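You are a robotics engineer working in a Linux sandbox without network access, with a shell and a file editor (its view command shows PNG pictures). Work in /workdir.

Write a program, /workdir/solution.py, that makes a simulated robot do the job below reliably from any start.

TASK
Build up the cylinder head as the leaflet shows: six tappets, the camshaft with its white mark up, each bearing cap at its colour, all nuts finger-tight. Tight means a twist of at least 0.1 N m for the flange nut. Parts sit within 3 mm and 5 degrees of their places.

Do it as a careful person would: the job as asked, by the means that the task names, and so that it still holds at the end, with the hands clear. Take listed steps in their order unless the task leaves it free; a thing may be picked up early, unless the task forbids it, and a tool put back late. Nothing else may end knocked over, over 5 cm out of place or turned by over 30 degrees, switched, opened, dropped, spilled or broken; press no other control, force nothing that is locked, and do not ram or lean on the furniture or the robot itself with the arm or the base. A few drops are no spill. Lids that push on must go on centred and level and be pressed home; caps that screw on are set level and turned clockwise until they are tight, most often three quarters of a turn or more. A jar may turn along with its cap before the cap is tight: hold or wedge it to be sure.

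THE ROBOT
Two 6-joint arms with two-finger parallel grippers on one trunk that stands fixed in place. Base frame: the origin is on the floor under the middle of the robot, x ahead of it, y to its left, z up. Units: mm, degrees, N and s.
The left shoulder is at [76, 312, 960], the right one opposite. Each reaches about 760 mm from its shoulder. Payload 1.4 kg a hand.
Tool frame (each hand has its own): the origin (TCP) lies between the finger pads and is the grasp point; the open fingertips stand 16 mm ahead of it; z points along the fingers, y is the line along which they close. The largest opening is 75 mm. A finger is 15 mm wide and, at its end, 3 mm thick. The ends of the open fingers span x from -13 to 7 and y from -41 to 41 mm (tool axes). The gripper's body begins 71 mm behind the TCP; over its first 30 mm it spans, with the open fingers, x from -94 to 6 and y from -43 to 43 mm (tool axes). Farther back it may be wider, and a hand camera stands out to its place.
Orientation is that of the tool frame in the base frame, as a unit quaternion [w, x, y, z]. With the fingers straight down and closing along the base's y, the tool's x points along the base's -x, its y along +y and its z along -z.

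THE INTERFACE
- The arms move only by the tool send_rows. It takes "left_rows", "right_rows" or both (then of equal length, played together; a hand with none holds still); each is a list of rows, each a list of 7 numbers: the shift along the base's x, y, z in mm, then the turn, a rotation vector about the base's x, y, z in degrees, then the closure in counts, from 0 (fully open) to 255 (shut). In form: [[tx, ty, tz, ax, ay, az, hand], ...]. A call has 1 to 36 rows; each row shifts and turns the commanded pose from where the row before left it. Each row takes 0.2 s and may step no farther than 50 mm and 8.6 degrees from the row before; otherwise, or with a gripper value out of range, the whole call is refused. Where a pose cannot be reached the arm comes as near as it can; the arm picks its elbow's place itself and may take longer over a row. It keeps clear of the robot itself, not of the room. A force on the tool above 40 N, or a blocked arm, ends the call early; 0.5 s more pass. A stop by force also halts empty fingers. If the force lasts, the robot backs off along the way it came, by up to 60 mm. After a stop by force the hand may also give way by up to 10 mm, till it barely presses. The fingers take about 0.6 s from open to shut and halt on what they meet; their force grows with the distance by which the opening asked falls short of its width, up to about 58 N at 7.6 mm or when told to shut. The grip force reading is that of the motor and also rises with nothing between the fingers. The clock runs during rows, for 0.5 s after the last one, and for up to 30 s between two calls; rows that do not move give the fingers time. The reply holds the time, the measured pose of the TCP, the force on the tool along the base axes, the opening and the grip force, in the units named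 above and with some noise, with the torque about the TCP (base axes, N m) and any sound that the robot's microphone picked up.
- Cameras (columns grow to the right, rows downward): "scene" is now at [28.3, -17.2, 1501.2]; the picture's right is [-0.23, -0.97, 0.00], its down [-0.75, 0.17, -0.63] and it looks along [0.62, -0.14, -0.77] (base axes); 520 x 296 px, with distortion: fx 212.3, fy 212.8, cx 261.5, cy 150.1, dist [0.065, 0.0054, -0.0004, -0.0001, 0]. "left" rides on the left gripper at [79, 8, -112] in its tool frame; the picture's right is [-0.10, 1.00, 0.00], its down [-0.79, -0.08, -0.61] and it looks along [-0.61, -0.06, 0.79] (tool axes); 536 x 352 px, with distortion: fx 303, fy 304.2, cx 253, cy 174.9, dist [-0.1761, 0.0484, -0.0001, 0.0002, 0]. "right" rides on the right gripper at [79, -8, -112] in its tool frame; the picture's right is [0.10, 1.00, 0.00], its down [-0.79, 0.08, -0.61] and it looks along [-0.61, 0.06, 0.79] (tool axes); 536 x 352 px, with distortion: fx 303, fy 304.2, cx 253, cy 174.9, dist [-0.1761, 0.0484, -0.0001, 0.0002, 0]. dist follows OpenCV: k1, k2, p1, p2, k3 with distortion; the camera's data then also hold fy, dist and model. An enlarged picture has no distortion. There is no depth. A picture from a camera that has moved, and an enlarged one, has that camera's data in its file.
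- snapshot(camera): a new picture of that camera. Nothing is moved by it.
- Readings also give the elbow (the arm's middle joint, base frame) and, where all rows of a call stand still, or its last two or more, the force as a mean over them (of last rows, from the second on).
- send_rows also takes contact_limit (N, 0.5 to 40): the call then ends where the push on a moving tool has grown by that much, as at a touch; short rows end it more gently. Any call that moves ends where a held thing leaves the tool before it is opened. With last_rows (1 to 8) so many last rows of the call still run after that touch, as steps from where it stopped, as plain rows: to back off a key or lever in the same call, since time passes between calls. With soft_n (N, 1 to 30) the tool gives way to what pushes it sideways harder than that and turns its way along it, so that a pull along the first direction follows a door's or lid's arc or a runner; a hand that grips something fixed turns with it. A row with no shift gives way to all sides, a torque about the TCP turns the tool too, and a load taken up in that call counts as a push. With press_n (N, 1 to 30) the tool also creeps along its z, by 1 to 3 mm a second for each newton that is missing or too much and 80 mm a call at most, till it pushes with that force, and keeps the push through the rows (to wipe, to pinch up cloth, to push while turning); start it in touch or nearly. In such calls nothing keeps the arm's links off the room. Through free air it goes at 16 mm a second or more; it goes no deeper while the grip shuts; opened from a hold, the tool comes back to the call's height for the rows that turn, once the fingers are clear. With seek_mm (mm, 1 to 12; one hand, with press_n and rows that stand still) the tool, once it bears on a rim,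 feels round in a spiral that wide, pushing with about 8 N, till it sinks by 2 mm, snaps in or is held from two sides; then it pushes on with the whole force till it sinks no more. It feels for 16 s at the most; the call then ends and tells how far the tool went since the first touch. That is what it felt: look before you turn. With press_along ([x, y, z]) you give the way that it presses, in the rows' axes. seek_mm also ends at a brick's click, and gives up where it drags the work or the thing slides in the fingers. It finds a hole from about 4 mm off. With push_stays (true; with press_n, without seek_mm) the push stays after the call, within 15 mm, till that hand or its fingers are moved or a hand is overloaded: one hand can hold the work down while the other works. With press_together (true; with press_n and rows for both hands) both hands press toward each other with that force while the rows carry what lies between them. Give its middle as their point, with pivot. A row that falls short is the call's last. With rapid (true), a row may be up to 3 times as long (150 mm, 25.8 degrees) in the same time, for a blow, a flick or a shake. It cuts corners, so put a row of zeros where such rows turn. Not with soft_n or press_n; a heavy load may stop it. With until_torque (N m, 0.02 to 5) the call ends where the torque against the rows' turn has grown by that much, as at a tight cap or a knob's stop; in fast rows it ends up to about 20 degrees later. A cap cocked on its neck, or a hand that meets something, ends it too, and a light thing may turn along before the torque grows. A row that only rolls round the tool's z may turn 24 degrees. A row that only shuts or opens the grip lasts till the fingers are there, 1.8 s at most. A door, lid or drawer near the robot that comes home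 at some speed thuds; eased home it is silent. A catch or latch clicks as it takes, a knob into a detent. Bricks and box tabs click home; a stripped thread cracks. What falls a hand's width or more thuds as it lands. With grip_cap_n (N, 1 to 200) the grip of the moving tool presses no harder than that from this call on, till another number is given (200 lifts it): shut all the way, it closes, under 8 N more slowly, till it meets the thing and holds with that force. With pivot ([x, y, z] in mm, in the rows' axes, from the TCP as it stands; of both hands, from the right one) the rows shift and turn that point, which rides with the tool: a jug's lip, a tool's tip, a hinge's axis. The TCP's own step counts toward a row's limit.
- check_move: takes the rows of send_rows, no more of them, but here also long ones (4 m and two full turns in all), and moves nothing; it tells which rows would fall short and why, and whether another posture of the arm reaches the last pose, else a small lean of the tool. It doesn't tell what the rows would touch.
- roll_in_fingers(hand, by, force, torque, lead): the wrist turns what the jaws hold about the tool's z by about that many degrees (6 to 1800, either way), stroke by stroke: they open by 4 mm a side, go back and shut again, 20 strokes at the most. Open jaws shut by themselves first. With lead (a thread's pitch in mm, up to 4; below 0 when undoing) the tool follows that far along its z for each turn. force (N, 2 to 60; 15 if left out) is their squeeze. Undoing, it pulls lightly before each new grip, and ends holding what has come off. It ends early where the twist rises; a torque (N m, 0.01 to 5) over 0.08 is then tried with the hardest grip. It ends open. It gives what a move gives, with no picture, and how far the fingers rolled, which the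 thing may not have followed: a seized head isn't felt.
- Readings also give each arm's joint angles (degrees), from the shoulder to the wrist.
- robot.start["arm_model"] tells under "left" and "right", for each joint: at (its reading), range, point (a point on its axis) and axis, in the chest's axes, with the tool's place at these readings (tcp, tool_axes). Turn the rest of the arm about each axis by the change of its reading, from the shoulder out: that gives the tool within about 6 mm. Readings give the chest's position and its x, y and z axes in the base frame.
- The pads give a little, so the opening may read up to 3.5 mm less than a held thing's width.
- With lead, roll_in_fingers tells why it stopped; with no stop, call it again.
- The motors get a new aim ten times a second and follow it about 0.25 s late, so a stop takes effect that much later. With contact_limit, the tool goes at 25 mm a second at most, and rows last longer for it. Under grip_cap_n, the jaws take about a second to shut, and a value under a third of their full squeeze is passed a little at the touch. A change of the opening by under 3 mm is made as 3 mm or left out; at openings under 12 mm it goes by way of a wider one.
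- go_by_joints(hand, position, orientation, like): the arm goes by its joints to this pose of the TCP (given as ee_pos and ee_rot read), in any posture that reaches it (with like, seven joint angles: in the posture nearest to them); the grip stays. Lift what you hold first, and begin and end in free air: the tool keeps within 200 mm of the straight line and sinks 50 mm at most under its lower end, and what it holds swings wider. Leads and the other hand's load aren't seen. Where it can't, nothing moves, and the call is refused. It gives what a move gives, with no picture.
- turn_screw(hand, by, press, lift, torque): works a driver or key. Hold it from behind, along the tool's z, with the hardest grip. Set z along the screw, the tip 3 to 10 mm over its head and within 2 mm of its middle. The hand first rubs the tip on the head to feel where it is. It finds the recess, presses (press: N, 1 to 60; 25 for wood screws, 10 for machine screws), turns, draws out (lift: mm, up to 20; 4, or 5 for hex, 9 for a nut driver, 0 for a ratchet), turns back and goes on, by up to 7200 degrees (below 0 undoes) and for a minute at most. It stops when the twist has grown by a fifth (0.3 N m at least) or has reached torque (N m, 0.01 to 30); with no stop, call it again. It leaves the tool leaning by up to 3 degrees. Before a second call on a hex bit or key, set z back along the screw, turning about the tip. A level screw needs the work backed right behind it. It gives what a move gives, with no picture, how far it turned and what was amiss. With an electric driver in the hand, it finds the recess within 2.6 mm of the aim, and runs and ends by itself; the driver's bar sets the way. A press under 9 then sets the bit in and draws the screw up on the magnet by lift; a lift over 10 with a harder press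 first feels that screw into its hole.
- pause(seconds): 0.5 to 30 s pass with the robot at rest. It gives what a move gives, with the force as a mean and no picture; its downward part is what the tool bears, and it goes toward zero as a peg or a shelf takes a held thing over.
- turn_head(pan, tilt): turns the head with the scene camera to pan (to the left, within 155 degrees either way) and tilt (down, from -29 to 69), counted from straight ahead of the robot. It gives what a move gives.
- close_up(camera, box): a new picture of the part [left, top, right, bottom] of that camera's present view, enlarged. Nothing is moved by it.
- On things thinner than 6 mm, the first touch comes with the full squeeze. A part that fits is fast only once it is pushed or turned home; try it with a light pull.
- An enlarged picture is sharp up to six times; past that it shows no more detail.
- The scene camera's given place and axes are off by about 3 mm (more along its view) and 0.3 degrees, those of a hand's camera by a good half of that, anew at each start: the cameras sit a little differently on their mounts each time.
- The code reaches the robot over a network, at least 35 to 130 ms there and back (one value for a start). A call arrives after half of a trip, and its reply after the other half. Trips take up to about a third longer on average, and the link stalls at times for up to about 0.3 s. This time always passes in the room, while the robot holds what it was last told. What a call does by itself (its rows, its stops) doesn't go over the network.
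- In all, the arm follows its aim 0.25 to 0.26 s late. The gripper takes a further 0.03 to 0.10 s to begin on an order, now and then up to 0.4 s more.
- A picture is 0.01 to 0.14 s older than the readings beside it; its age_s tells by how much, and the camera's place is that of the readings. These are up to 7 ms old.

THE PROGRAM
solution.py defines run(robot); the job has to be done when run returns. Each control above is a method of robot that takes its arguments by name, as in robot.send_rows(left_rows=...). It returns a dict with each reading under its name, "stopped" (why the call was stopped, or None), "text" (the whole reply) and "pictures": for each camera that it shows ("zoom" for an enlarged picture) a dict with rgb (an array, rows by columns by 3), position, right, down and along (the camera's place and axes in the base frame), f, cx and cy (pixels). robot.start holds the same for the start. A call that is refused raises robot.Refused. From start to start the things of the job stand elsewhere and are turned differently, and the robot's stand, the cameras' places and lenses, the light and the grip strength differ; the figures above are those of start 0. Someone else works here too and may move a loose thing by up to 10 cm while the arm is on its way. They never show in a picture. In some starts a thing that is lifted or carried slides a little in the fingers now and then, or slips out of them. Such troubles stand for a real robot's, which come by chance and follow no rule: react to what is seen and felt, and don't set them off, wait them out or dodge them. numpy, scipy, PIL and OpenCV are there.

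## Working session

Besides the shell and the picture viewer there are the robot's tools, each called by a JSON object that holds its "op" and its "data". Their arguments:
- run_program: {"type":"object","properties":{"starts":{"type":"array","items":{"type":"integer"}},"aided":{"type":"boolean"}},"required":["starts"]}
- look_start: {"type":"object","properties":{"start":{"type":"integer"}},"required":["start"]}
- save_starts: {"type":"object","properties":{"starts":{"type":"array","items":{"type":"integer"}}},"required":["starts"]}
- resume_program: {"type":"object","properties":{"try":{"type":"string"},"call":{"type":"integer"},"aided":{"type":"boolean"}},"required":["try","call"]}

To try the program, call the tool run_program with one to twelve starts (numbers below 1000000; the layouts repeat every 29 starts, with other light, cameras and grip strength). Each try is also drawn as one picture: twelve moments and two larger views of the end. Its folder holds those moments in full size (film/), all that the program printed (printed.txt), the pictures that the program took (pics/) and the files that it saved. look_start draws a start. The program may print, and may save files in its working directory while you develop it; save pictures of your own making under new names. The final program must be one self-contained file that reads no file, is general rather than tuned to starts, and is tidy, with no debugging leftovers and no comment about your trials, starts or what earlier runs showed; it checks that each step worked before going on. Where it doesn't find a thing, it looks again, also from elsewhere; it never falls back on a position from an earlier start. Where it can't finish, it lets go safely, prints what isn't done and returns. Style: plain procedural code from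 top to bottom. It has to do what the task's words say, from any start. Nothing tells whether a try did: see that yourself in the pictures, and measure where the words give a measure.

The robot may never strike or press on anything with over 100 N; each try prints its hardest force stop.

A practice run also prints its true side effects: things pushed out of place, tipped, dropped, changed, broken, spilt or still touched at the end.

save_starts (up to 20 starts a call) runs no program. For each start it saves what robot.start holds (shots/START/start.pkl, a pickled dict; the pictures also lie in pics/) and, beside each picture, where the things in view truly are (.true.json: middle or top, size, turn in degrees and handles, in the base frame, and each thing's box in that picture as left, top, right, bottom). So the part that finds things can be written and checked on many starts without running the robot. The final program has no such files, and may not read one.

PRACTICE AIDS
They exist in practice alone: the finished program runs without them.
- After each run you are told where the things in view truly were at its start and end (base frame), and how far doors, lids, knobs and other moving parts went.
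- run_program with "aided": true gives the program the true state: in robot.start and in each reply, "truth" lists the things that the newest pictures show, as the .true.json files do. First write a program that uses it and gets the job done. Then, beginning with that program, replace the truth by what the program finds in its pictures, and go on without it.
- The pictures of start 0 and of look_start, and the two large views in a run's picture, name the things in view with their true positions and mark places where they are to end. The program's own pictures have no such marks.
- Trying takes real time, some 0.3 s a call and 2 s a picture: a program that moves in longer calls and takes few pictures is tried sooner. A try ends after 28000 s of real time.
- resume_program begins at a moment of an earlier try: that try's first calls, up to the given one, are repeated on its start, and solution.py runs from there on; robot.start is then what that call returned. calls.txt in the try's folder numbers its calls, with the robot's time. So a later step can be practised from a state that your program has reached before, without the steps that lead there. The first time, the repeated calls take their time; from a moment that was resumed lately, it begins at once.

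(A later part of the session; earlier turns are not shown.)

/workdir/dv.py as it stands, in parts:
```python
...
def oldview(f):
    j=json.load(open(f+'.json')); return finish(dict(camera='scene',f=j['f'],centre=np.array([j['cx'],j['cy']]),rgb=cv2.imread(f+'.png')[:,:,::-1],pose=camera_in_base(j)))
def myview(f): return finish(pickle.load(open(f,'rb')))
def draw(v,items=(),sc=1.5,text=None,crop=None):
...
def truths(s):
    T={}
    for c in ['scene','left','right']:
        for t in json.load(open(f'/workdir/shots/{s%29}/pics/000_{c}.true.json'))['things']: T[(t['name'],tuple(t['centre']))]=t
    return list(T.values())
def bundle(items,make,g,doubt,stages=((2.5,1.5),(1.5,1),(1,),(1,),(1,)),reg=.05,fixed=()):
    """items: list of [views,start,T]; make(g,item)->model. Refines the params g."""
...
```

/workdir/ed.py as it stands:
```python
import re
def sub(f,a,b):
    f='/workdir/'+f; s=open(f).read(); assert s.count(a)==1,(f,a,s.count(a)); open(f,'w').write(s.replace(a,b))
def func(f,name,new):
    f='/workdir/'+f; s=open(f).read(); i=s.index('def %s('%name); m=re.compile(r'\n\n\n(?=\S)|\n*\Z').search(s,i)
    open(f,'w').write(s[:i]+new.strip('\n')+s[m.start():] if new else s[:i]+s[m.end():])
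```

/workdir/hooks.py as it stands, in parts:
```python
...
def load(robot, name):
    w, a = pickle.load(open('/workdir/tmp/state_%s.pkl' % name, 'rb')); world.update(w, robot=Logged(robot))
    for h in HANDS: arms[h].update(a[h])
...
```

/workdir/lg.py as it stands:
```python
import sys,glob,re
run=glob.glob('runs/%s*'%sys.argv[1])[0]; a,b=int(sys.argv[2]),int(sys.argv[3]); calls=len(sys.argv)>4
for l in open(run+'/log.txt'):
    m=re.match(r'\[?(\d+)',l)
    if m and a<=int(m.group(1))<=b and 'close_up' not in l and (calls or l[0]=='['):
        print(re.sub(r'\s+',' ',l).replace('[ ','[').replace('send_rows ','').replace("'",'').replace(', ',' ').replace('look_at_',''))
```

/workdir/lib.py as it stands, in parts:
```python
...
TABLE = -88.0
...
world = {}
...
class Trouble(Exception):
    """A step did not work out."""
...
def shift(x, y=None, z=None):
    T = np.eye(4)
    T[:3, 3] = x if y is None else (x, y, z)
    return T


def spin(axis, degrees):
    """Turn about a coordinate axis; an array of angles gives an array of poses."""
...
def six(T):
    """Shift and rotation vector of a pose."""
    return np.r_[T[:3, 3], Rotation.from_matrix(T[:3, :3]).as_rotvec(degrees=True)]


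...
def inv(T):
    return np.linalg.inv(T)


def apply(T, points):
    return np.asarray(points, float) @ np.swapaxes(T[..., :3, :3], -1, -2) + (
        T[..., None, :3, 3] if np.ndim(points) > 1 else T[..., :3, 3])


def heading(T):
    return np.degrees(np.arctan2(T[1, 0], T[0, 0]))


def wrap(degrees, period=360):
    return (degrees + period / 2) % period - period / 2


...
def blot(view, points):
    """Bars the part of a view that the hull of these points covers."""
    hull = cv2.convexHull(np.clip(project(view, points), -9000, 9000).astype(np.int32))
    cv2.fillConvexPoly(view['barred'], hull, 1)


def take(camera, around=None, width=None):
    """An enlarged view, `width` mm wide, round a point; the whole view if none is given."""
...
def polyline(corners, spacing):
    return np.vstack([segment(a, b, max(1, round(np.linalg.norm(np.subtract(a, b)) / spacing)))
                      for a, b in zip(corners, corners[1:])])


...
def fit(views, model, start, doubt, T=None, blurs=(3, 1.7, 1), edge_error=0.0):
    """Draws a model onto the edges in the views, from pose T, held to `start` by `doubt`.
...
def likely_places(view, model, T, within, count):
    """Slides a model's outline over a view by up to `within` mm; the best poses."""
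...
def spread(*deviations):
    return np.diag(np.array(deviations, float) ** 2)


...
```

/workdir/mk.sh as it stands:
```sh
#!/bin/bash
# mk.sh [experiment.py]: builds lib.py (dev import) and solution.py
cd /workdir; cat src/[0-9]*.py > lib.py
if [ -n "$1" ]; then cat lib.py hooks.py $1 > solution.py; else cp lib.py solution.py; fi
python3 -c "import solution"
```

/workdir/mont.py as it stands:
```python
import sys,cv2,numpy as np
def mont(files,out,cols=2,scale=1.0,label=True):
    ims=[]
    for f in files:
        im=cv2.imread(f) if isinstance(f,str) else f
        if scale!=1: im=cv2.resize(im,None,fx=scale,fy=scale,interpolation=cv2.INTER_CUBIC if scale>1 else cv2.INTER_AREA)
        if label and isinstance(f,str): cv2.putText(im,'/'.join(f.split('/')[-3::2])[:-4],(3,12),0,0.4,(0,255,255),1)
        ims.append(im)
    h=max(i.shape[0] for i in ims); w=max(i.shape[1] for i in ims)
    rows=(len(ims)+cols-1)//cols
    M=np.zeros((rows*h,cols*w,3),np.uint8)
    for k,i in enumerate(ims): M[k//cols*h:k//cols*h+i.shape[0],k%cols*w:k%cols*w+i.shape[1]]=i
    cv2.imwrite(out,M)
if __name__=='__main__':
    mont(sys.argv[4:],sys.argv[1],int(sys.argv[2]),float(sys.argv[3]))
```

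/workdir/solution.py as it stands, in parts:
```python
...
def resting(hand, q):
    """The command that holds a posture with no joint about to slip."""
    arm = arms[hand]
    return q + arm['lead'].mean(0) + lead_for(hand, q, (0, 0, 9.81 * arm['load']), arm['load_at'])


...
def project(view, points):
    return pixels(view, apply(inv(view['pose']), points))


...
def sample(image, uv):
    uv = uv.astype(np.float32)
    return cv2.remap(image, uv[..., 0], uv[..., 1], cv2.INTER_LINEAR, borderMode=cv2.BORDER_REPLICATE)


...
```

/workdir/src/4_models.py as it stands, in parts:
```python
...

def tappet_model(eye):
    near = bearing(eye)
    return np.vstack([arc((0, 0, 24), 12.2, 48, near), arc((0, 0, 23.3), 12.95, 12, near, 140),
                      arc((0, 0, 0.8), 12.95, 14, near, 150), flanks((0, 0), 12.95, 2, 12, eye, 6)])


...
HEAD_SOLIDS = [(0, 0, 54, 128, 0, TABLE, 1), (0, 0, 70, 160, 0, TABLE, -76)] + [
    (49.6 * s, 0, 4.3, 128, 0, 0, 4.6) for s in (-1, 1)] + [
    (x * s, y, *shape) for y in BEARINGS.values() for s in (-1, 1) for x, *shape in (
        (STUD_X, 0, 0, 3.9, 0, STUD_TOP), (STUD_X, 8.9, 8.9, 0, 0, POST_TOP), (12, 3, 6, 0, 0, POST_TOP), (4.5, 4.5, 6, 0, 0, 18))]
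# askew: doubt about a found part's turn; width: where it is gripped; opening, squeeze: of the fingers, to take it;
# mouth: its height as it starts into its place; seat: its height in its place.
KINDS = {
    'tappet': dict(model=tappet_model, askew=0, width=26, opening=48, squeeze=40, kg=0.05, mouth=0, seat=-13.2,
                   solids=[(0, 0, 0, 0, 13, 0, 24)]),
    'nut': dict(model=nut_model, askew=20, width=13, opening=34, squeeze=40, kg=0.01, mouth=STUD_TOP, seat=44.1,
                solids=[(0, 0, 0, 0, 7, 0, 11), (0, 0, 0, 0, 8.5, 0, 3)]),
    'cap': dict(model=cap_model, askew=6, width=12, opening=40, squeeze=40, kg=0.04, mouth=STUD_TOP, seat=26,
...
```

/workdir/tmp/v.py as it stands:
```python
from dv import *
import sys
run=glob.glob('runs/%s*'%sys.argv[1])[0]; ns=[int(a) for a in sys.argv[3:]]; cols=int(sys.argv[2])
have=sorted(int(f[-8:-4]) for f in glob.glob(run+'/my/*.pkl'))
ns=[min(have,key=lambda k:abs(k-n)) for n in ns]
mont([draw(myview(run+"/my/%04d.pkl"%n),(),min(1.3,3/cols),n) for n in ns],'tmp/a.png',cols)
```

```bash
cd /workdir; ./py lg.py 026_start11 68 116 | cut -c1-150 | head -42; ./py lg.py 026_start5 56 72 | cut -c1-150; ./py tmp/v.py 026_start11 3 84 90 114; cp tmp/a.png tmp/b.png; ./py tmp/v.py 026_start5 3 62 68 72; python3 -c "
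import cv2,numpy as np;cv2.imwrite('tmp/a.png',np.vstack([cv2.imread('tmp/b.png'),cv2.imread('tmp/a.png')]))"
```

```text
[68] inspect [0.25 60.03 -11.23 -1.01 -0.89 0. ] 
[68] route ===== tappet [-74. 267.] -> [0. 20.] right az 160 tilt 0 via None 
[71] look_at 0.71 [-68.64 267.16 -90.49 0. 0. 0. ] 
[73] look_at 0.72 [-68.53 267.08 -89.88 0. 0. 0. ] 
[77] settle 2.82 [-70.46 265.54 -65.48] 
[78] set_fingers 25.0 
[80] load 0.63 [0.32 0.16 24.04] 
[80] pick [1.4 -0.34 24. 0.02 -177.42 -0.68] 
[80] attitude_for az 90 sink 4 
[82] load 0.62 [0.44 0.19 23.75] 
[83] work 0.53 [-0.78 19.3 36.29 -0.23 -0.26 0. ] 
[85] load 0.55 [0.73 0.28 24.2 ] 
[86] work 0.56 [-0.47 19.8 6.6 -0.14 0.14 -0. ] 
[87] settle 0.84 [0.92 20.41 4.51 -0.03 0.75 0. ] 
[88] load 0.55 [0.67 0.31 24.35] 
[88] work 0.44 [1.09 20.55 4.26 0.01 0.75 0. ] 
[89] land [0.72 19.56 2.06 -0.14 1.03 -0. ] [0.16 2.34 -0.48 0.36 0.18 0.12] 
[90] load 0.54 [0.49 0.35 24.51] 
[90] work 0.23 [0.66 19.73 1.89 0.02 1.16 0. ] 
[91] work_in [0.71 19.19 0.13 -0.18 0.17 -0. ] [0.17 1.5 0.62 -0.86 -0.05 0.68] 
[92] load 0.55 [0.42 0.38 24.59] 
[92] work 0.49 [0.29 19.33 0.29 -0.14 0.3 -0. ] 
[93] work_in [0.29 19.11 -0.02 -0.2 0.2 -0. ] [0.15 1.48 0.6 -0.89 -0.03 0.34] 
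[94] load 0.55 [0.46 0.43 24.57] 
[94] work 0.46 [0.18 19.21 0.16 -0.24 0.24 -0. ] 
[96] load 0.55 [0.23 0.46 24.71] 
[97] work 0.57 [0.06 19.85 4.67 0.22 0.19 0. ] 
[98] settle 0.84 [1.39 20.73 4. 0.45 0.41 0. ] 
[99] load 0.56 [0.22 0.44 24.69] 
[99] work 0.49 [1.2 20.81 4.07 0.42 0.48 0. ] 
[100] land [0.08 20.12 0.03 0.16 0.96 0. ] [0.07 2.1 -0.55 0.41 0.19 0.14] 
[101] load 0.55 [0.31 0.41 24.66] 
[101] work 0.31 [0.11 20.03 0.06 0.01 0.87 0. ] 
[102] work_in [0.58 19.43 -0.89 -0.14 0.22 -0. ] [0.14 1.37 0.58 -0.75 0.04 0.51] 
[103] load 0.55 [0.23 0.48 24.66] 
[103] work 0.36 [0.51 19.51 -0.9 0.01 0.37 0. ] 
[104] work_in [0.43 19.47 -0.76 0.01 0.36 0. ] [0.22 1.37 0.68 -0.88 0.23 0.59] 
[105] load 0.53 [0.17 0.49 24.7 ] 
[105] work 0.38 [0.42 19.52 -0.8 0.09 0.41 0. ] 
[107] load 0.53 [0.24 0.5 24.66] 
[108] work 0.53 [-0.77 19.47 4.25 -0.2 0.65 -0. ] 
[109] settle 0.99 [1.26 20.45 3.49 0.07 0.99 0. ] 
[56] load 0.7 [17.93 -0.11 28.7 ] 
[56] pick [-7.09 0.3 33.09 -0.16 135.91 -0.39] 
[56] attitude_for az -40 sink 1 
[58] load 0.73 [17.88 -0.22 28.89] 
[59] work 0.54 [0.91 64.63 36.52 3.2 -2.17 -0.01] 
[61] load 0.55 [18. -0.12 29.03] 
[62] work 0.57 [2.46 60.71 13.65 3.01 -3.11 0.02] 
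[64] settle 0.58 [1.49 59.34 6.2 2.9 -2.53 0. ] 
[65] load 0.47 [17.87 -0.03 29.23] 
[65] work 0.45 [1.32 59.74 5.25 2.99 -2.46 -0. ] 
[66] land [0.11 60.22 -1.51 3.26 -1.83 -0.02] [0.1 1.29 -0.37 -0.36 0.15 0.11] 
[67] load 0.4 [17.81 -0.06 29.3 ] 
[67] work 0.43 [0.45 59.93 -0.96 3.11 -1.93 -0.02] 
[68] work_in [1.26 59.32 -3.04 2.85 -2.48 0. ] [0.23 0.94 0.28 -0.22 0.55 0.2 ] 
[69] load 0.32 [17.83 -0.09 29.3 ] 
[69] work 0.44 [1.12 58.95 -2.94 3.24 -1.94 -0.02] 
[71] let_go 
[72] TROUBLE the tappet is not to be seen in its place 
```

View /workdir/tmp/a.png

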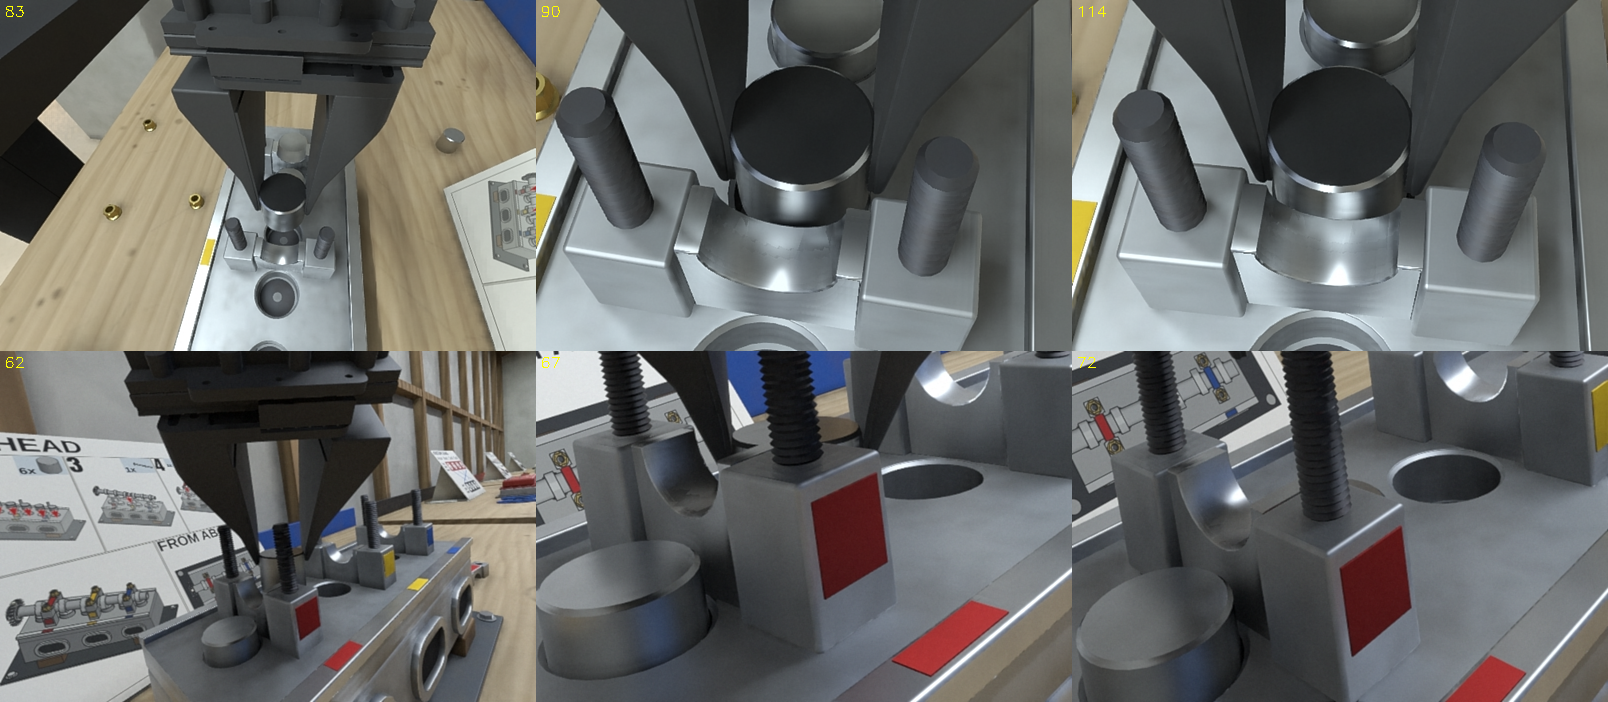

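```bash
cd /workdir; ./py lg.py 026_start2 455 469 c | cut -c1-135; echo; ./py lg.py 026_start2 512 524 c | cut -c1-150; echo; ./py lg.py 026_start2 630 652 c | cut -c1-215 | grep -v settle; cat > tmp/a.py <<'E'
from dv import *
ims=[]
for r in ('026_start2','026_start3','026_start11'):
    fs=sorted(glob.glob('runs/%s/my/*.pkl'%r)); ims.append(draw(myview(fs[-1]),(),1.0))
ims.append(draw(myview('runs/026_start11/my/0427.pkl' if 0 else [f for f in sorted(glob.glob('runs/026_start5/my/*.pkl')) if pickle.load(open(f,'rb'))['camera']=='scene'][-2]),(),1.0))
mont(ims,'tmp/a.png',2)
E
./py tmp/a.py
```

```text
455 {left_rows: 17} t 911.5 ([498.4 81.0 902.7] [1.2 -0.8 -0.9] [-0.01 0.02 -0.01] 28.1 0.1) [] 
[455] settle 1.61 [20.66 82.71 71.12] 
456 {left_rows: 11 grip_cap_n: 40} t 914.7 ([502.1 82.1 901.0] [-7.3 2.6 -0.1] [0.1 0.05 0.03] 12.0 40.8) [] 
457 {left_rows: 12} t 918.3 ([501.8 79.1 904.1] [4.7 -2.0 0.4] [-0.02 0.04 -0.06] 28.1 0.0) [] 
458 {left_rows: 17} t 922.3 ([500.9 79.7 908.2] [-2.7 1.7 -1.5] [0.0 -0.04 -0.01] 28.1 0.0) [] 
459 {left_rows: 5} t 923.9 ([499.1 80.4 903.2] [-3.7 0.9 -1.4] [0.0 -0.04 0.0] 28.1 0.0) [] 
[459] settle 1.9 [21.54 82.3 71.87] 
460 {left_rows: 11 grip_cap_n: 40} t 927.4 ([502.4 81.0 902.4] [-7.1 1.6 -0.3] [0.13 0.0 0.04] 12.0 38.2) [] 
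461 {left_rows: 12} t 931.0 ([501.2 80.1 904.8] [4.8 -1.7 0.3] [-0.02 0.05 -0.01] 28.1 0.0) [] 
462 {left_rows: 17} t 935.0 ([500.2 80.0 906.5] [1.7 -1.7 0.9] [0.03 0.03 0.04] 28.1 0.0) [] 
463 {left_rows: 17} t 939.2 ([500.1 80.1 909.3] [-3.2 0.9 -1.8] [-0.03 -0.01 -0.02] 28.1 0.0) [] 
[463] settle 4.38 [22.65 82.26 77.91] 
464 {left_rows: 11 grip_cap_n: 40} t 942.6 ([500.7 81.7 907.9] [-7.4 2.3 -2.1] [0.06 -0.02 0.07] 0.0 4.8) [] 
465 {left_rows: 12} t 946.2 ([500.6 79.2 904.6] [4.4 -1.4 0.2] [-0.01 0.01 -0.06] 28.1 0.0) [] 
466 {left_rows: 17} t 950.2 ([500.3 80.4 905.4] [1.7 -0.9 0.3] [0.03 0.01 0.02] 28.1 0.0) [] 
467 {left_rows: 17} t 954.2 ([499.8 80.4 905.4] [-1.2 0.5 -0.3] [-0.01 0.01 -0.04] 28.1 0.0) [] 
[467] settle 2.95 [22.06 82.03 74.14] 
468 {left_rows: 11 grip_cap_n: 40} t 957.9 ([501.2 80.6 909.5] [0.9 -0.3 0.8] [0.0 0.01 0.02] 0.0 11.2) [stopped in row 11 (left hand):
[468] TROUBLE the left arm was stopped: stopped in row 11 (left hand): the held thing left the tool; the commanded pose is now the meas
469 {left_rows: 5} t 959.6 ([502.1 80.5 995.5] [-0.9 0.6 -2.3] [-0.03 -0.04 0.02] 0.0 11.0) [] 

512 {left_rows: 12 grip_cap_n: 40} t 1064.4 ([502.2 80.9 895.8] [-6.9 2.8 -0.3] [0.09 0.02 0.03] 12.0 41.3) [] 
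513 {left_rows: 12} t 1068.0 ([500.8 80.5 896.6] [5.2 -2.5 0.6] [-0.06 0.03 -0.05] 28.1 0.0) [] 
[514] inspect [24.29 79.87 44.18 0.58 0.43 14.66] 
[514] settle 0.96 [23.94 84.05 64.84] 
515 {left_rows: 17 grip_cap_n: 40 until_torque: 0.2} t 1074.0 ([501.8 79.0 895.0] [-8.6 3.3 -0.3] [-0.03 -0.23 0.05] 12.0 41.1) [] 
516 {left_rows: 12} t 1077.6 ([501.2 79.1 896.9] [6.5 -2.6 0.9] [-0.02 0.04 -0.05] 28.1 0.0) [] 
[517] inspect [24.22 79.85 44.03 0.86 0.57 14. ] 
[517] settle 0.9 [24.22 82.75 65.1 ] 
518 {left_rows: 17 grip_cap_n: 40 until_torque: 0.2} t 1084.0 ([501.8 78.4 895.1] [-7.9 3.6 0.1] [-0.05 -0.09 0.06] 12.0 38.8) [] 
519 {left_rows: 12} t 1087.7 ([501.9 79.2 899.0] [5.8 -2.3 -0.1] [-0.02 0.06 -0.05] 28.1 0.1) [] 
[520] inspect [24.36 79.76 43.71 0.98 0.54 14.52] 
521 {left_rows: 17} t 1092.0 ([501.5 78.1 901.3] [-1.5 0.9 -0.8] [-0.04 -0.01 0.03] 28.1 0.1) [] 
522 {left_rows: 5} t 1093.6 ([498.9 78.8 890.8] [3.7 -2.0 -0.5] [0.0 0.01 -0.05] 28.1 0.0) [] 
[522] settle 1.93 [21.82 82.28 59.16] 
523 {left_rows: 17 grip_cap_n: 40 until_torque: 0.2} t 1096.1 ([503.2 75.3 895.0] [-0.8 0.1 -0.6] [-0.02 -0.07 0.01] 12.0 40.3) [stopped in row 5 (lef
[523] TROUBLE the left arm was stopped: stopped in row 5 (left hand): the held thing left the tool; the commanded pose is now the measured one 
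524 {left_rows: 5} t 1098.7 ([499.6 76.2 963.3] [0.4 -0.4 0.3] [0.01 0.01 0.0] 0.0 24.3) [stopped in row 5 (left hand): the held thing left the tool; 
[524] TROUBLE again the left arm was stopped: stopped in row 5 (left hand): the held thing left the tool; the commanded pose is now the measured one 

630 {left_rows: 17} t 1439.8 ([449.2 -2.6 892.7] [4.3 -3.4 1.7] [-0.01 -0.01 -0.03] 28.1 0.2) [] 
631 {left_rows: 32 grip_cap_n: 40 until_torque: 0.2} t 1447.6 ([453.5 -2.4 893.4] [-5.9 3.3 -0.1] [0.05 0.06 0.1] 14.5 34.8) [] 
632 {left_rows: 21} t 1453.2 ([449.3 -0.6 895.6] [-5.4 5.0 -1.5] [-0.06 0.01 -0.03] 27.6 0.0) [] 
[633] inspect [-23.94 -0.01 44.59 0.18 -0. -44.04] 
634 {left_rows: 17} t 1457.3 ([450.3 -1.1 895.8] [0.7 -1.0 0.2] [-0.03 -0.02 -0.02] 27.6 0.1) [] 
635 {left_rows: 32 grip_cap_n: 40 until_torque: 0.2} t 1466.5 ([453.5 -4.2 895.2] [-6.0 3.1 -0.3] [0.1 0.04 0.04] 12.0 40.6) [] 
636 {left_rows: 21} t 1472.3 ([450.6 0.6 895.6] [-5.5 4.7 -1.4] [-0.06 0.03 -0.04] 28.1 0.1) [] 
[637] inspect [-23.83 0.08 43.94 0.09 0.43 -38.03] 
638 {left_rows: 17} t 1476.4 ([448.4 -1.0 893.5] [-3.2 3.0 -1.7] [-0.01 0.01 0.0] 28.1 0.1) [] 
639 {left_rows: 17} t 1480.4 ([450.0 -1.4 893.5] [0.5 0.6 -0.2] [-0.01 0.0 0.01] 28.1 0.1) [] 
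640 {left_rows: 32 grip_cap_n: 40 until_torque: 0.2} t 1488.7 ([453.6 -2.5 893.2] [-6.3 3.2 -0.3] [0.04 -0.03 0.05] 14.4 35.8) [] 
641 {left_rows: 21} t 1494.1 ([451.5 -0.6 895.7] [-5.3 5.7 -0.5] [-0.1 0.0 -0.06] 28.3 0.1) [] 
[642] inspect [-23.9 0.03 43.77 0.27 -0.28 27.62] 
643 {left_rows: 17} t 1498.2 ([451.2 -0.3 896.2] [4.2 -3.5 1.6] [-0.01 0.04 0.0] 28.3 0.0) [] 
644 {left_rows: 17} t 1502.2 ([448.8 -3.2 895.6] [1.6 -2.2 -0.1] [0.03 0.02 0.03] 28.3 0.0) [] 
645 {left_rows: 32 grip_cap_n: 40 until_torque: 0.2} t 1506.5 ([448.8 -2.1 895.8] [-1.7 2.8 -0.1] [0.01 -0.02 -0.01] 12.2 40.3) [stopped in row 8 (left hand): the torque grew by the amount asked; the commanded pose 
646 {left_rows: 6} t 1508.5 ([449.2 -3.7 894.8] [-4.5 5.0 -1.5] [-0.05 0.03 0.0] 28.2 0.1) [] 
[647] inspect [-23.79 0.07 43.65 0.11 -0.07 1.59] 
648 {left_rows: 32 grip_cap_n: 40 until_torque: 0.2} t 1512.1 ([449.0 -2.9 896.0] [-2.7 2.3 -0.3] [0.01 -0.01 -0.13] 12.0 53.1) [stopped in row 10 (left hand): the torque grew by the amount asked; the commanded pose
649 {left_rows: 6} t 1514.8 ([448.5 -3.8 894.3] [-4.8 6.2 -1.6] [-0.08 -0.01 -0.05] 28.1 0.0) [] 
[650] inspect [-23.78 0.1 43.63 0.14 0.03 -0.42] 
651 {left_rows: 5} t 1516.5 ([449.8 -4.6 924.9] [-6.3 4.5 -1.6] [0.01 -0.02 -0.05] 28.1 0.0) [] 
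652 {left_rows: 1} t 1517.5 ([453.9 -7.8 947.3] [-5.3 4.8 -1.9] [-0.03 -0.02 -0.05] 28.1 0.0) [] 
```

View /workdir/tmp/a.png

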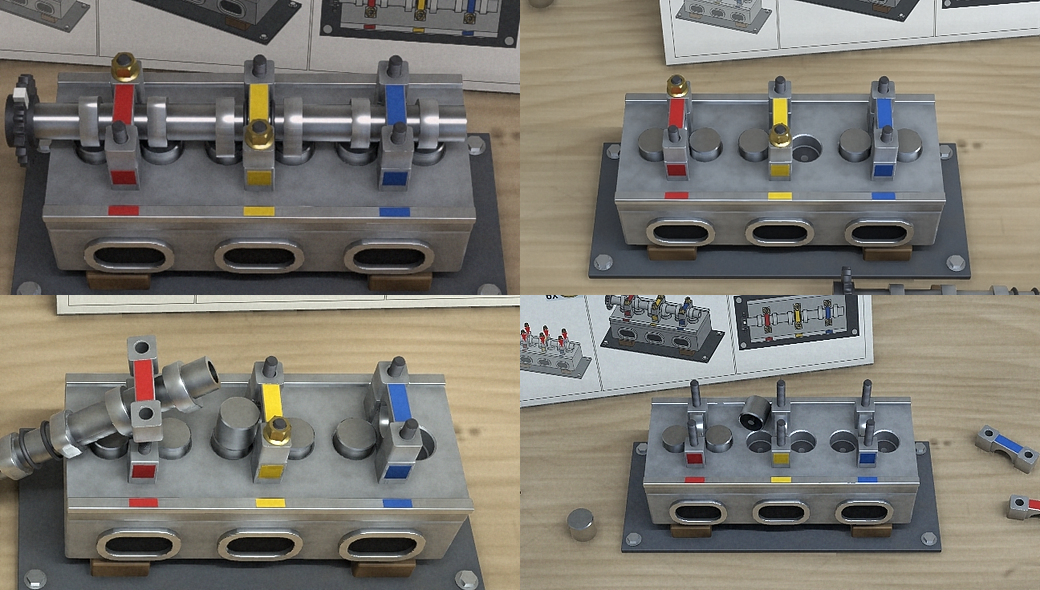

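```bash
cd /workdir
grep -n -A12 'def run' runs/005_start0/solution.py | cut -c1-200 | head -20; cat > tmp/a.py <<'E'
from dv import *
H=pickle.load(open('tmp/heads.pkl','rb')); print(type(H),len(H))
ims=[]
for s in (0,5,8,11):
    views=[oldview('runs/005_start%d/pics/%03d_zoom'%(s,k)) for k in (5,6,7,8)]
    g=np.stack(np.meshgrid(np.arange(900,150,-1.),np.arange(600,-600,-1.),[741.],indexing='ij'),-1)[:,:,0]
    im=np.zeros(g.shape,'f4')
    for v in views:
        uv=project(v,g); ok=(uv>1).all(-1)&(uv<np.array(v['rgb'].shape[1::-1])-2).all(-1); im[ok]=sample(v['rgb'],uv)[ok]
    ims.append(cv2.resize((im[...,::-1]*255).astype('u1'),None,fx=.6,fy=.6,interpolation=cv2.INTER_AREA))
print(views[0]['f'],views[0]['pose'].round(2))
mont(ims,'tmp/a.png',2)
E
./py tmp/a.py
```

```text
6:def run(robot):
7-    s=robot.start
8-    print(os.getcwd(), os.listdir('.'))
9-    rows={}
10-    for h,sg in (('left',1),('right',-1)):
11-        p=np.array(s[h+'_ee_pos']); g=np.array([230,500*sg,1020])
12-        rows[h+'_rows']=[list((g-p)/12)+[0,0,0,0]]*12
13-    r=robot.send_rows(**rows)
14-    r=robot.turn_head(pan=0,tilt=57)
15-    p=robot.snapshot(camera='scene')['pictures']['scene']
16-    def zoom(X,w):
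17-        u,v,d=proj(p,X); a=w/2*p['f']/d; b=a*296/520
18-        robot.close_up(camera='scene',box=[int(u-a),int(v-b),int(u+a),int(v+b)])
<class 'dict'> 12
791.2 [[   0.     -0.84    0.54   23.9 ]
 [  -1.     -0.      0.      0.1 ]
 [   0.     -0.54   -0.84 1493.1 ]
 [   0.      0.      0.      1.  ]]
```

View /workdir/tmp/a.png

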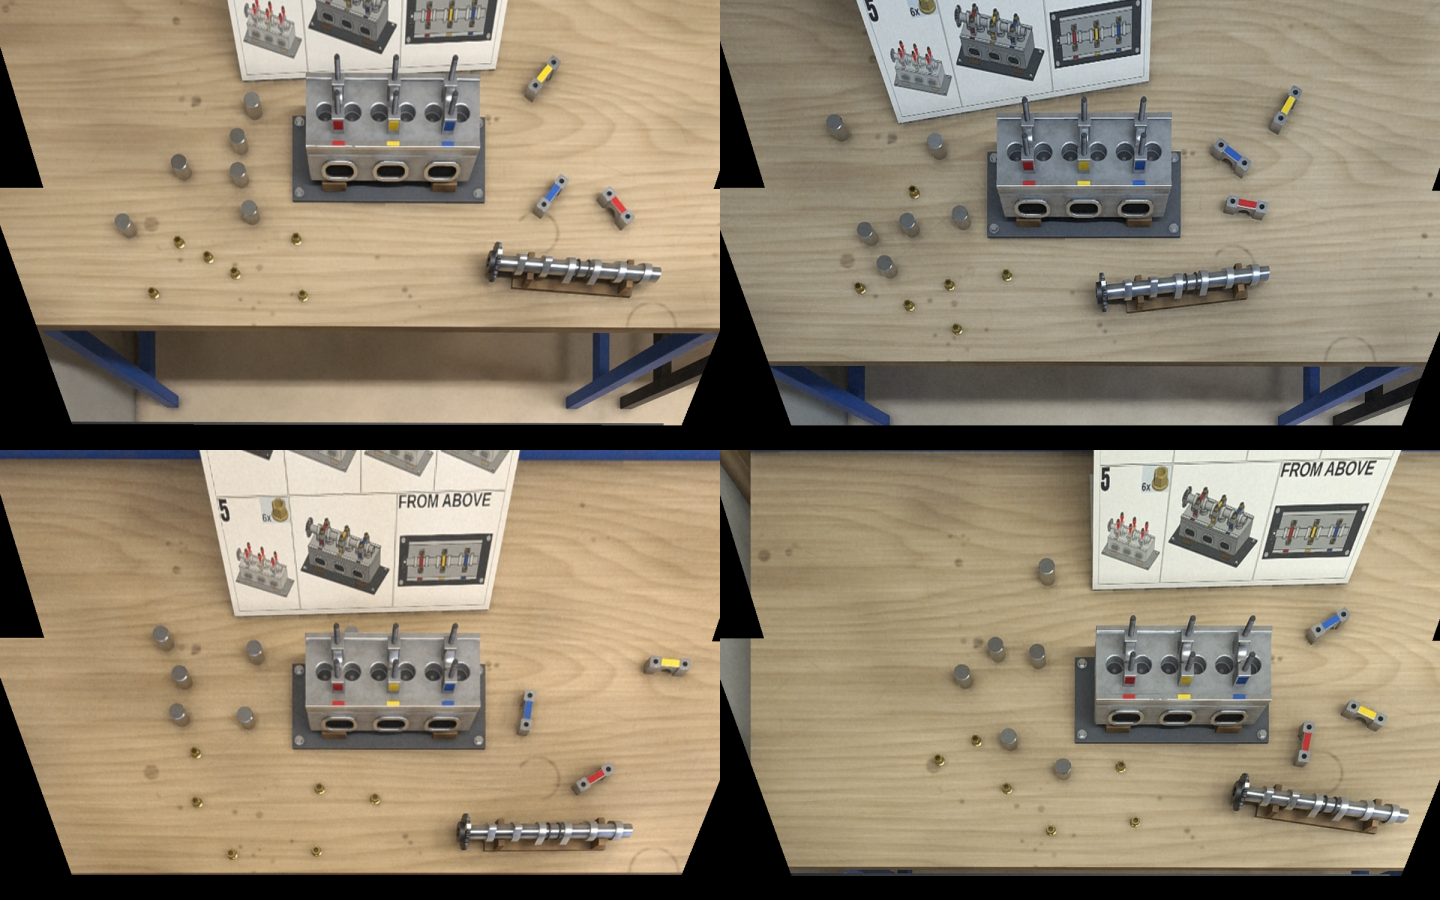

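```bash
cd /workdir; cat > tmp/det.py <<'E'
from dv import *
import time,sys
HP=pickle.load(open('tmp/heads.pkl','rb'))
def load5(s):
    T=HP[s]; T=T if isinstance(T,np.ndarray) else T[0]
    world.update(base=inv(T),parts=[],fixtures=[])
    vs=[oldview('runs/005_start%d/pics/%03d_zoom'%(s,k)) for k in (5,6,7,8)]
    for v in vs: v['pose']=world['base']@v['pose']
    return vs
def tr(s): return [(t['name'],apply(world['base'],t['centre']),t['yaw']) for t in truths(s)]
E
cat > tmp/a.py <<'E'
from tmp.det import *
def leaflet_model(eye,W=210,L=297,lean=26,z0=0):
    d,h=L*np.sin(np.radians(lean)),L*np.cos(np.radians(lean))
    return polyline([(d,W,h+z0),(0,W,z0),(0,-W,z0),(d,-W,h+z0),(d,W,h+z0)],10)
ims=[];items=[]
for s in range(12):
    vs=load5(s); v=oldview('runs/005_start%d/pics/003_scene'%s); v['pose']=world['base']@v['pose']
    j=json.load(open('runs/005_start%d/pics/003_scene.json'%s)); K=np.array([[j['f'],0,j['cx']],[0,j['fy'],j['cy']],[0,0,1]]); K2=K.copy(); K2[1,1]=j['f']
    v['rgb']=cv2.undistort(v['rgb'],K,np.array(j['dist']),None,K2); v['smooth']=cv2.GaussianBlur(np.sqrt(v['rgb']),(0,0),.7)
    white=v['rgb'].min(2)
    grid=np.stack(np.meshgrid(np.arange(90,330,3.),np.arange(-300,300,3.),[TABLE],indexing='ij'),-1)[:,:,0]
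    up=np.array([.44,0,.9]); pairs=[((0,y,0)+5*up,(-9,y,0)) for y in range(-200,201,25)]+[(k*up+(0,203*e,0),k*up+(0,219*e,0)) for k in range(10,280,30) for e in(-1,1)]
    best=(0,)
    for yaw in range(-24,25,3):
        sc=sum(np.clip(sample(white,project(v,grid+apply(spin(2,yaw),a)))-sample(white,project(v,grid+apply(spin(2,yaw),b))),-.1,.15) for a,b in pairs)/len(pairs)
        if sc.max()>best[0]: best=(sc.max(),shift(grid.reshape(-1,3)[sc.argmax()])@spin(2,yaw))
    for w in vs+[v]: blot(w,list(itertools.product((-56,56),(-130,130),(TABLE,5))));blot(w,list(itertools.product((-30,30),(-90,90),(0,58))))
    T,_,sup=fit([v,vs[0],vs[2]],leaflet_model,best[1],spread(9,9,1,.3,.3,3),blurs=(6,4,2.5,1.5))
    print(s,round(best[0],3),six(best[1])[[0,1,5]],six(T),round(sup,2)); items.append([[v,vs[0],vs[2]],best[1],T])
g=bundle(items,lambda g,it:(lambda eye:leaflet_model(eye,**g)),dict(W=210,L=297,lean=26,z0=0),spread(9,9,1,.3,.3,3),stages=((5,3),(4,2.5),(2.5,1.5),(1.5,)),reg=.001,fixed=('z0',))
mont([draw(it[0][0],[(lambda eye:leaflet_model(eye,**g),it[2])],2.5,crop=(420,300)) for it in items[:6]],'tmp/a.png',3)
E
./py tmp/a.py
```

```text
0 0.147 [153.  33.   3.] [142.56  33.24 -86.93  -0.26   0.05   3.02] 0.69
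1 0.15 [165.  18.   0.] [161.17  16.69 -87.32  -0.29   0.12   0.96] 0.75
2 0.145 [132.  18.  -3.] [124.8   16.34 -87.54  -0.01   0.31  -4.36] 0.68
3 0.15 [192. -99.   6.] [190.34 -99.78 -87.36  -0.31   0.12   6.08] 0.77
4 0.15 [189. -57.  -6.] [182.8  -59.94 -86.84  -0.04   0.03  -6.88] 0.75
5 0.15 [156. 105.   9.] [155.75 100.96 -87.45  -0.17   0.13   9.29] 0.76
6 0.145 [168. -96.   9.] [ 166.48 -100.75  -86.98   -0.43    0.1     9.04] 0.7
7 0.15 [168. -84.   0.] [168.32 -82.17 -87.69  -0.31   0.21  -0.83] 0.78
8 0.15 [162.  48.   0.] [158.02  44.7  -87.51  -0.13   0.25   1.58] 0.73
9 0.15 [201. 114.   6.] [196.42 116.19 -87.35  -0.07   0.18   4.57] 0.75
10 0.15 [174.  -9.  -6.] [172.13  -7.27 -87.46  -0.08   0.28  -6.8 ] 0.77
11 0.15 [192. -75.   0.] [190.79 -79.05 -87.34  -0.39   0.28   1.32] 0.77
{'W': 211.54, 'L': 303.84, 'lean': 29.71, 'z0': 0.0} support [0.8  0.81 0.8  0.81 0.8  0.83 0.8  0.82 0.81 0.82 0.85 0.83]
```

View /workdir/tmp/a.png

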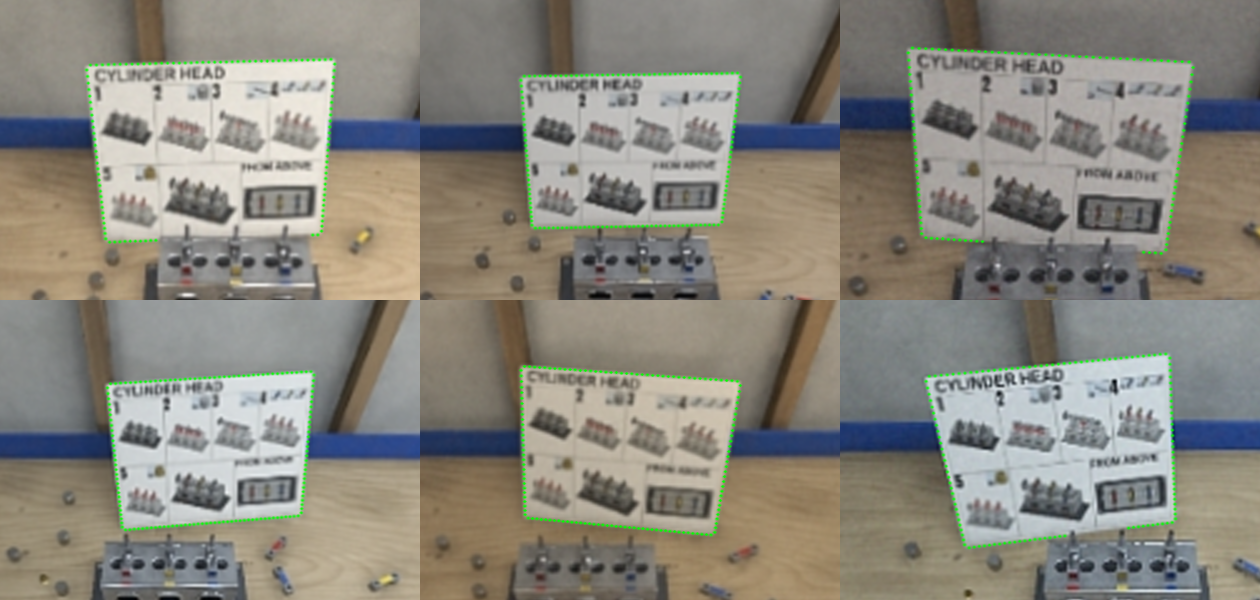

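```bash
cd /workdir; python3 - <<'E'
from ed import *
sub('src/4_models.py','''def tappet_model(eye):''','''LEAFLET = np.array([(152, 211.5, 263), (0, 211.5, 0), (0, -211.5, 0), (152, -211.5, 263)])


def leaflet_model(eye):
    """The leaning sheet, from the middle of its foot."""
    return polyline([*LEAFLET, LEAFLET[0]], 10)


def tappet_model(eye):''')
sub('src/4_models.py','''# askew: doubt''','''LEAFLET_SOLIDS = [(100 + 0.29 * z, 0, 100 - 0.29 * z, 213, 0, 0, z + 22) for z in range(0, 263, 22)]
CRADLE_SOLIDS = [(0, 0, 22, 100, 0, 0, 9), (0, 80, 22, 6, 0, 0, 34), (0, -80, 22, 6, 0, 0, 34)]
ROBOT_SOLIDS = [(0, 0, 172, 500, 0, 0, 860), (60, 300, 0, 0, 60, 0, 1000), (60, -300, 0, 0, 60, 0, 1000)]
# askew: doubt''')
E
cat > src/5b_parts.py <<'E'


def corners(solid, margin=0):
    x, y, a, b, r, bottom, top = solid
    return list(itertools.product((x - a - r - margin, x + a + r + margin), (y - b - r - margin, y + b + r + margin), (bottom, top + margin)))


def grid_of(xs, ys, z):
    return np.stack(np.meshgrid(xs, ys, [z], indexing='ij'), -1)[:, :, 0]


def without_head(view):
    """The view with the head barred."""
    view = dict(view, barred=view['barred'].copy())
    for solid in HEAD_SOLIDS + [(0, 10, 30, 145, 0, 0, 57)] * any(part['kind'] == 'camshaft' for part in fitted()):
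        blot(view, corners(solid, 2.5))
    return view


def find_leaflet():
    """The pose of the leaflet, by the pale border of its sheet."""
    view = without_head(take('scene', (220, 0, 20), 1000))
    white, grid = view['rgb'].min(2), grid_of(np.arange(90, 330, 3), np.arange(-300, 300, 3), TABLE)
    up = (LEAFLET[0] - LEAFLET[1]) / 304
    pairs = [((0, y, 0) + 5 * up, (-9, y, 0)) for y in range(-200, 201, 25)]
    pairs += [(k * up + (0, 204 * s, 0), k * up + (0, 220 * s, 0)) for k in range(10, 280, 30) for s in (-1, 1)]
    guesses = []
    for yaw in range(-24, 25, 3):
        inside, outside = (np.array([sample(white, project(view, grid + apply(spin(2, yaw), point))) for point in side]) for side in zip(*pairs))
        score = np.clip(inside - outside, -0.1, 0.15).mean(0)
        guesses.append((score.max(), shift(grid.reshape(-1, 3)[score.argmax()]) @ spin(2, yaw)))
    T, _, support = fit([view], leaflet_model, max(guesses, key=lambda guess: guess[0])[1], spread(9, 9, 1, 0.3, 0.3, 3), blurs=(8, 5, 3, 2))
    if support < 0.4:
        raise Trouble('the leaflet is not in sight')
    return T


TABLE_GRID = grid_of(np.arange(-330, 340, 1.5), np.arange(-640, 640, 1.5), TABLE + 10)


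def table_map(view):
    """A view of the table as from above: the log of its colours over those of the wood round about."""
    uv = project(view, TABLE_GRID)
    inside = (uv > 1).all(2) & (uv < np.array(view['barred'].shape[::-1]) - 2).all(2)
    inside &= (apply(inv(view['pose']), TABLE_GRID)[..., 2] > 60) & (sample(view['barred'], uv) == 0)
    colours = sample(view['rgb'], uv)
    colours[~inside] = np.median(colours[inside], 0) if inside.any() else 0
    wood = cv2.medianBlur((colours * 255).astype(np.uint8), 61) / np.float32(255)
    return np.log((colours + 0.03) / (wood + 0.03)) * inside[..., None]


def peaks(score, least, apart):
    """Places on the table grid where a score is highest round about."""
    tops = (score == cv2.dilate(score, np.ones((apart, apart)))) & (score > least)
    return sorted(zip(score[tops], TABLE_GRID[tops]), key=lambda peak: -peak[0])[:12]


def standing(view, point, height):
    """Where a thing stands whose point at this height shows at a point of the table grid."""
    eye = view['pose'][:3, 3]
    return shift(eye + (point - eye) * (TABLE + height - eye[2]) / (point[2] - eye[2]) - (0, 0, height))


def hints(view):
    """Guesses at parts, by colour: the score, the name, and poses to try."""
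    r, g, b = np.moveaxis(table_map(view), -1, 0)
    steel = np.clip((b - r) / 0.25, 0, 1)
    brass = np.clip(np.maximum(g - b - 0.1, -(r + g) / 2 - 0.5) / 0.4, 0, 1) * (b - r < 0.3)
    blurred = lambda image, mm: cv2.GaussianBlur(image, (0, 0), mm / 1.5)
    found = [(score, 'tappet', [standing(view, at, 15)]) for score, at in peaks(blurred(steel, 7), 0.25, 15)]
    found += [(score, 'nut', [standing(view, at, 6) @ spin(2, turn) for turn in (0, 20, 40)]) for score, at in peaks(blurred(brass, 4), 0.2, 11)]
    marks = {'red': np.minimum(r - g - 0.4, r - b - 0.2), 'yellow': np.minimum(g - b - 0.5, g + 0.1), 'blue': b - r - 0.9}
    for colour, lead in marks.items():
        for score, at in peaks(blurred(np.clip(lead / 0.3, 0, 1), 4), 0.3, 31):
            found.append((score, colour + ' cap', [standing(view, at, 18) @ spin(2, turn) for turn in range(0, 180, 12)]))
    bar = np.zeros((165, 165), np.float32)
    bar[76:89] = 1 / (13 * 165)
    bar[62:68] = bar[97:103] = -0.5 / (12 * 165)
    small = cv2.resize(steel, None, fx=1 / 3, fy=1 / 3, interpolation=cv2.INTER_AREA)
    best = (0,)
    for turn in range(0, 180, 4):
        kernel = cv2.resize(cv2.warpAffine(bar, cv2.getRotationMatrix2D((82, 82), turn, 1), bar.shape), (55, 55), interpolation=cv2.INTER_AREA)
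        score = cv2.filter2D(small, -1, 9 * kernel, borderType=cv2.BORDER_CONSTANT)
        i, j = np.unravel_index(score.argmax(), score.shape)
        best = max(best, (score.max(), turn, 3 * i, 3 * j))
    if best[0] > 0.3:
        T = standing(view, TABLE_GRID[best[2] + 1, best[3] + 1], 38) @ shift(0, 0, 35)
        found.append((best[0], 'camshaft', [T @ spin(2, best[1] + end) @ shift(0, -14, 0) for end in (0, 180)]))
    return found


def kind_of(name):
    return name.split()[-1]


def fitted():
    return [part for part in world['parts'] if part['state'] == 'fitted']
E
./mk.sh; cat > tmp/a.py <<'E'
from tmp.det import *
LF={0:(142.5,33,3),1:(161,17,1),2:(125,16,-4.4),3:(190,-100,6),4:(183,-60,-7),5:(156,101,9.3),6:(166,-101,9),7:(168,-82,-1),8:(158,45,1.6),9:(196,116,4.6),10:(172,-7,-7),11:(191,-79,1.3)}
rows=[];t0=time.time()
for s in range(12):
    vs=load5(s); TT=tr(s); L=shift(*LF[s][:2],TABLE)@spin(2,LF[s][2])
    for k,v in enumerate(vs):
        v=without_head(v); blot(v,apply(L,LEAFLET*(1,1.02,1)-(4,0,0)))
        for sc,name,Ts in hints(v):
            kind=KINDS[kind_of(name)]; w=25 if name=='camshaft' else 5
            fits=[fit([v],kind['model'],T,spread(w,w,.5,.3,.3,kind['askew'] or .01),T0,(3,2,1.3,1)) for T in Ts for T0 in likely_places(v,kind['model'],T,w,2)]
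            if not fits: continue
            T,_,sup=max(fits,key=lambda f:f[2]); c=apply(T,(0,14*(name=='camshaft'),0))
            n,p,y=min([t for t in TT if 'cradle' not in t[0]],key=lambda t:np.linalg.norm(t[1][:2]-c[:2])); d=np.linalg.norm(p[:2]-c[:2])
            good=d<15 and kind_of(name) in n and name.split()[0] in n
            rows.append((name,good,sc,sup,d,s,k,c[:2].round(),n if d<40 else '',wrap(heading(T)-y-90,360 if name=='camshaft' else 180)))
print(time.time()-t0); pickle.dump(rows,open('tmp/rows.pkl','wb'))
for name in ('tappet','nut','red cap','yellow cap','blue cap','camshaft'):
    G=np.array([r[2:5]+r[-1:] for r in rows if r[0]==name and r[1]]); B=[r for r in rows if r[0]==name and not r[1]]
    print(name,len(G),'score',np.percentile(G[:,0],(0,5,50)),'sup',np.percentile(G[:,1],(0,5,50)),'d',G[:,2].max().round(1),'yaw',np.abs(G[:,3]).max().round(),'bad',len(B))
    for r in sorted(B,key=lambda r:-r[2]*r[3])[:5]: print('    %.2f %.2f'%r[2:4],r[5:9])
E
./py tmp/a.py
```

```text
63.883952140808105
tappet 105 score [0.36 0.67 0.82] sup [0.48 0.51 0.57] d 8.4 yaw 83.0 bad 267
    0.93 0.59 (3, 1, array([-98., -81.]), '')
    0.90 0.54 (7, 3, array([-181., -142.]), '')
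    0.92 0.52 (5, 1, array([-165.,  -32.]), '')
    0.91 0.52 (3, 3, array([-101.,  -71.]), '')
    0.89 0.53 (11, 3, array([-155., -112.]), '')
nut 86 score [0.37 0.4  0.56] sup [0.49 0.51 0.56] d 9.2 yaw 76.0 bad 272
    0.54 0.84 (0, 2, array([-198., -244.]), '')
    0.91 0.46 (10, 3, array([  82., -333.]), 'yellow-marked bearing cap')
    0.82 0.48 (11, 3, array([-174., -110.]), '')
    0.86 0.45 (3, 3, array([  23., -464.]), 'yellow-marked bearing cap')
    0.91 0.42 (1, 3, array([ -24., -446.]), 'yellow-marked bearing cap')
red cap 19 score [0.74 0.75 0.77] sup [0.64 0.64 0.69] d 8.6 yaw 1.0 bad 0
yellow cap 19 score [0.48 0.54 0.68] sup [0.64 0.64 0.68] d 9.2 yaw 1.0 bad 0
blue cap 17 score [0.65 0.68 0.72] sup [0.64 0.64 0.68] d 8.0 yaw 1.0 bad 11
    0.71 0.69 (0, 3, array([ -64., -267.]), '')
    0.71 0.66 (0, 2, array([ -64., -267.]), '')
    0.49 0.34 (5, 1, array([-291.,  497.]), '')
    0.53 0.26 (0, 3, array([-321., -355.]), '')
    0.39 0.29 (5, 1, array([-304.,  364.]), '')
camshaft 13 score [0.66 0.68 0.82] sup [0.6  0.61 0.64] d 8.2 yaw 0.0 bad 15
    0.44 0.32 (11, 1, array([-295.,  489.]), '')
    0.42 0.31 (10, 1, array([-297.,  355.]), '')
    0.47 0.25 (5, 1, array([-297.,  486.]), '')
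    0.38 0.31 (2, 1, array([-297.,  349.]), '')
    0.30 0.33 (9, 1, array([-294.,  393.]), '')
```

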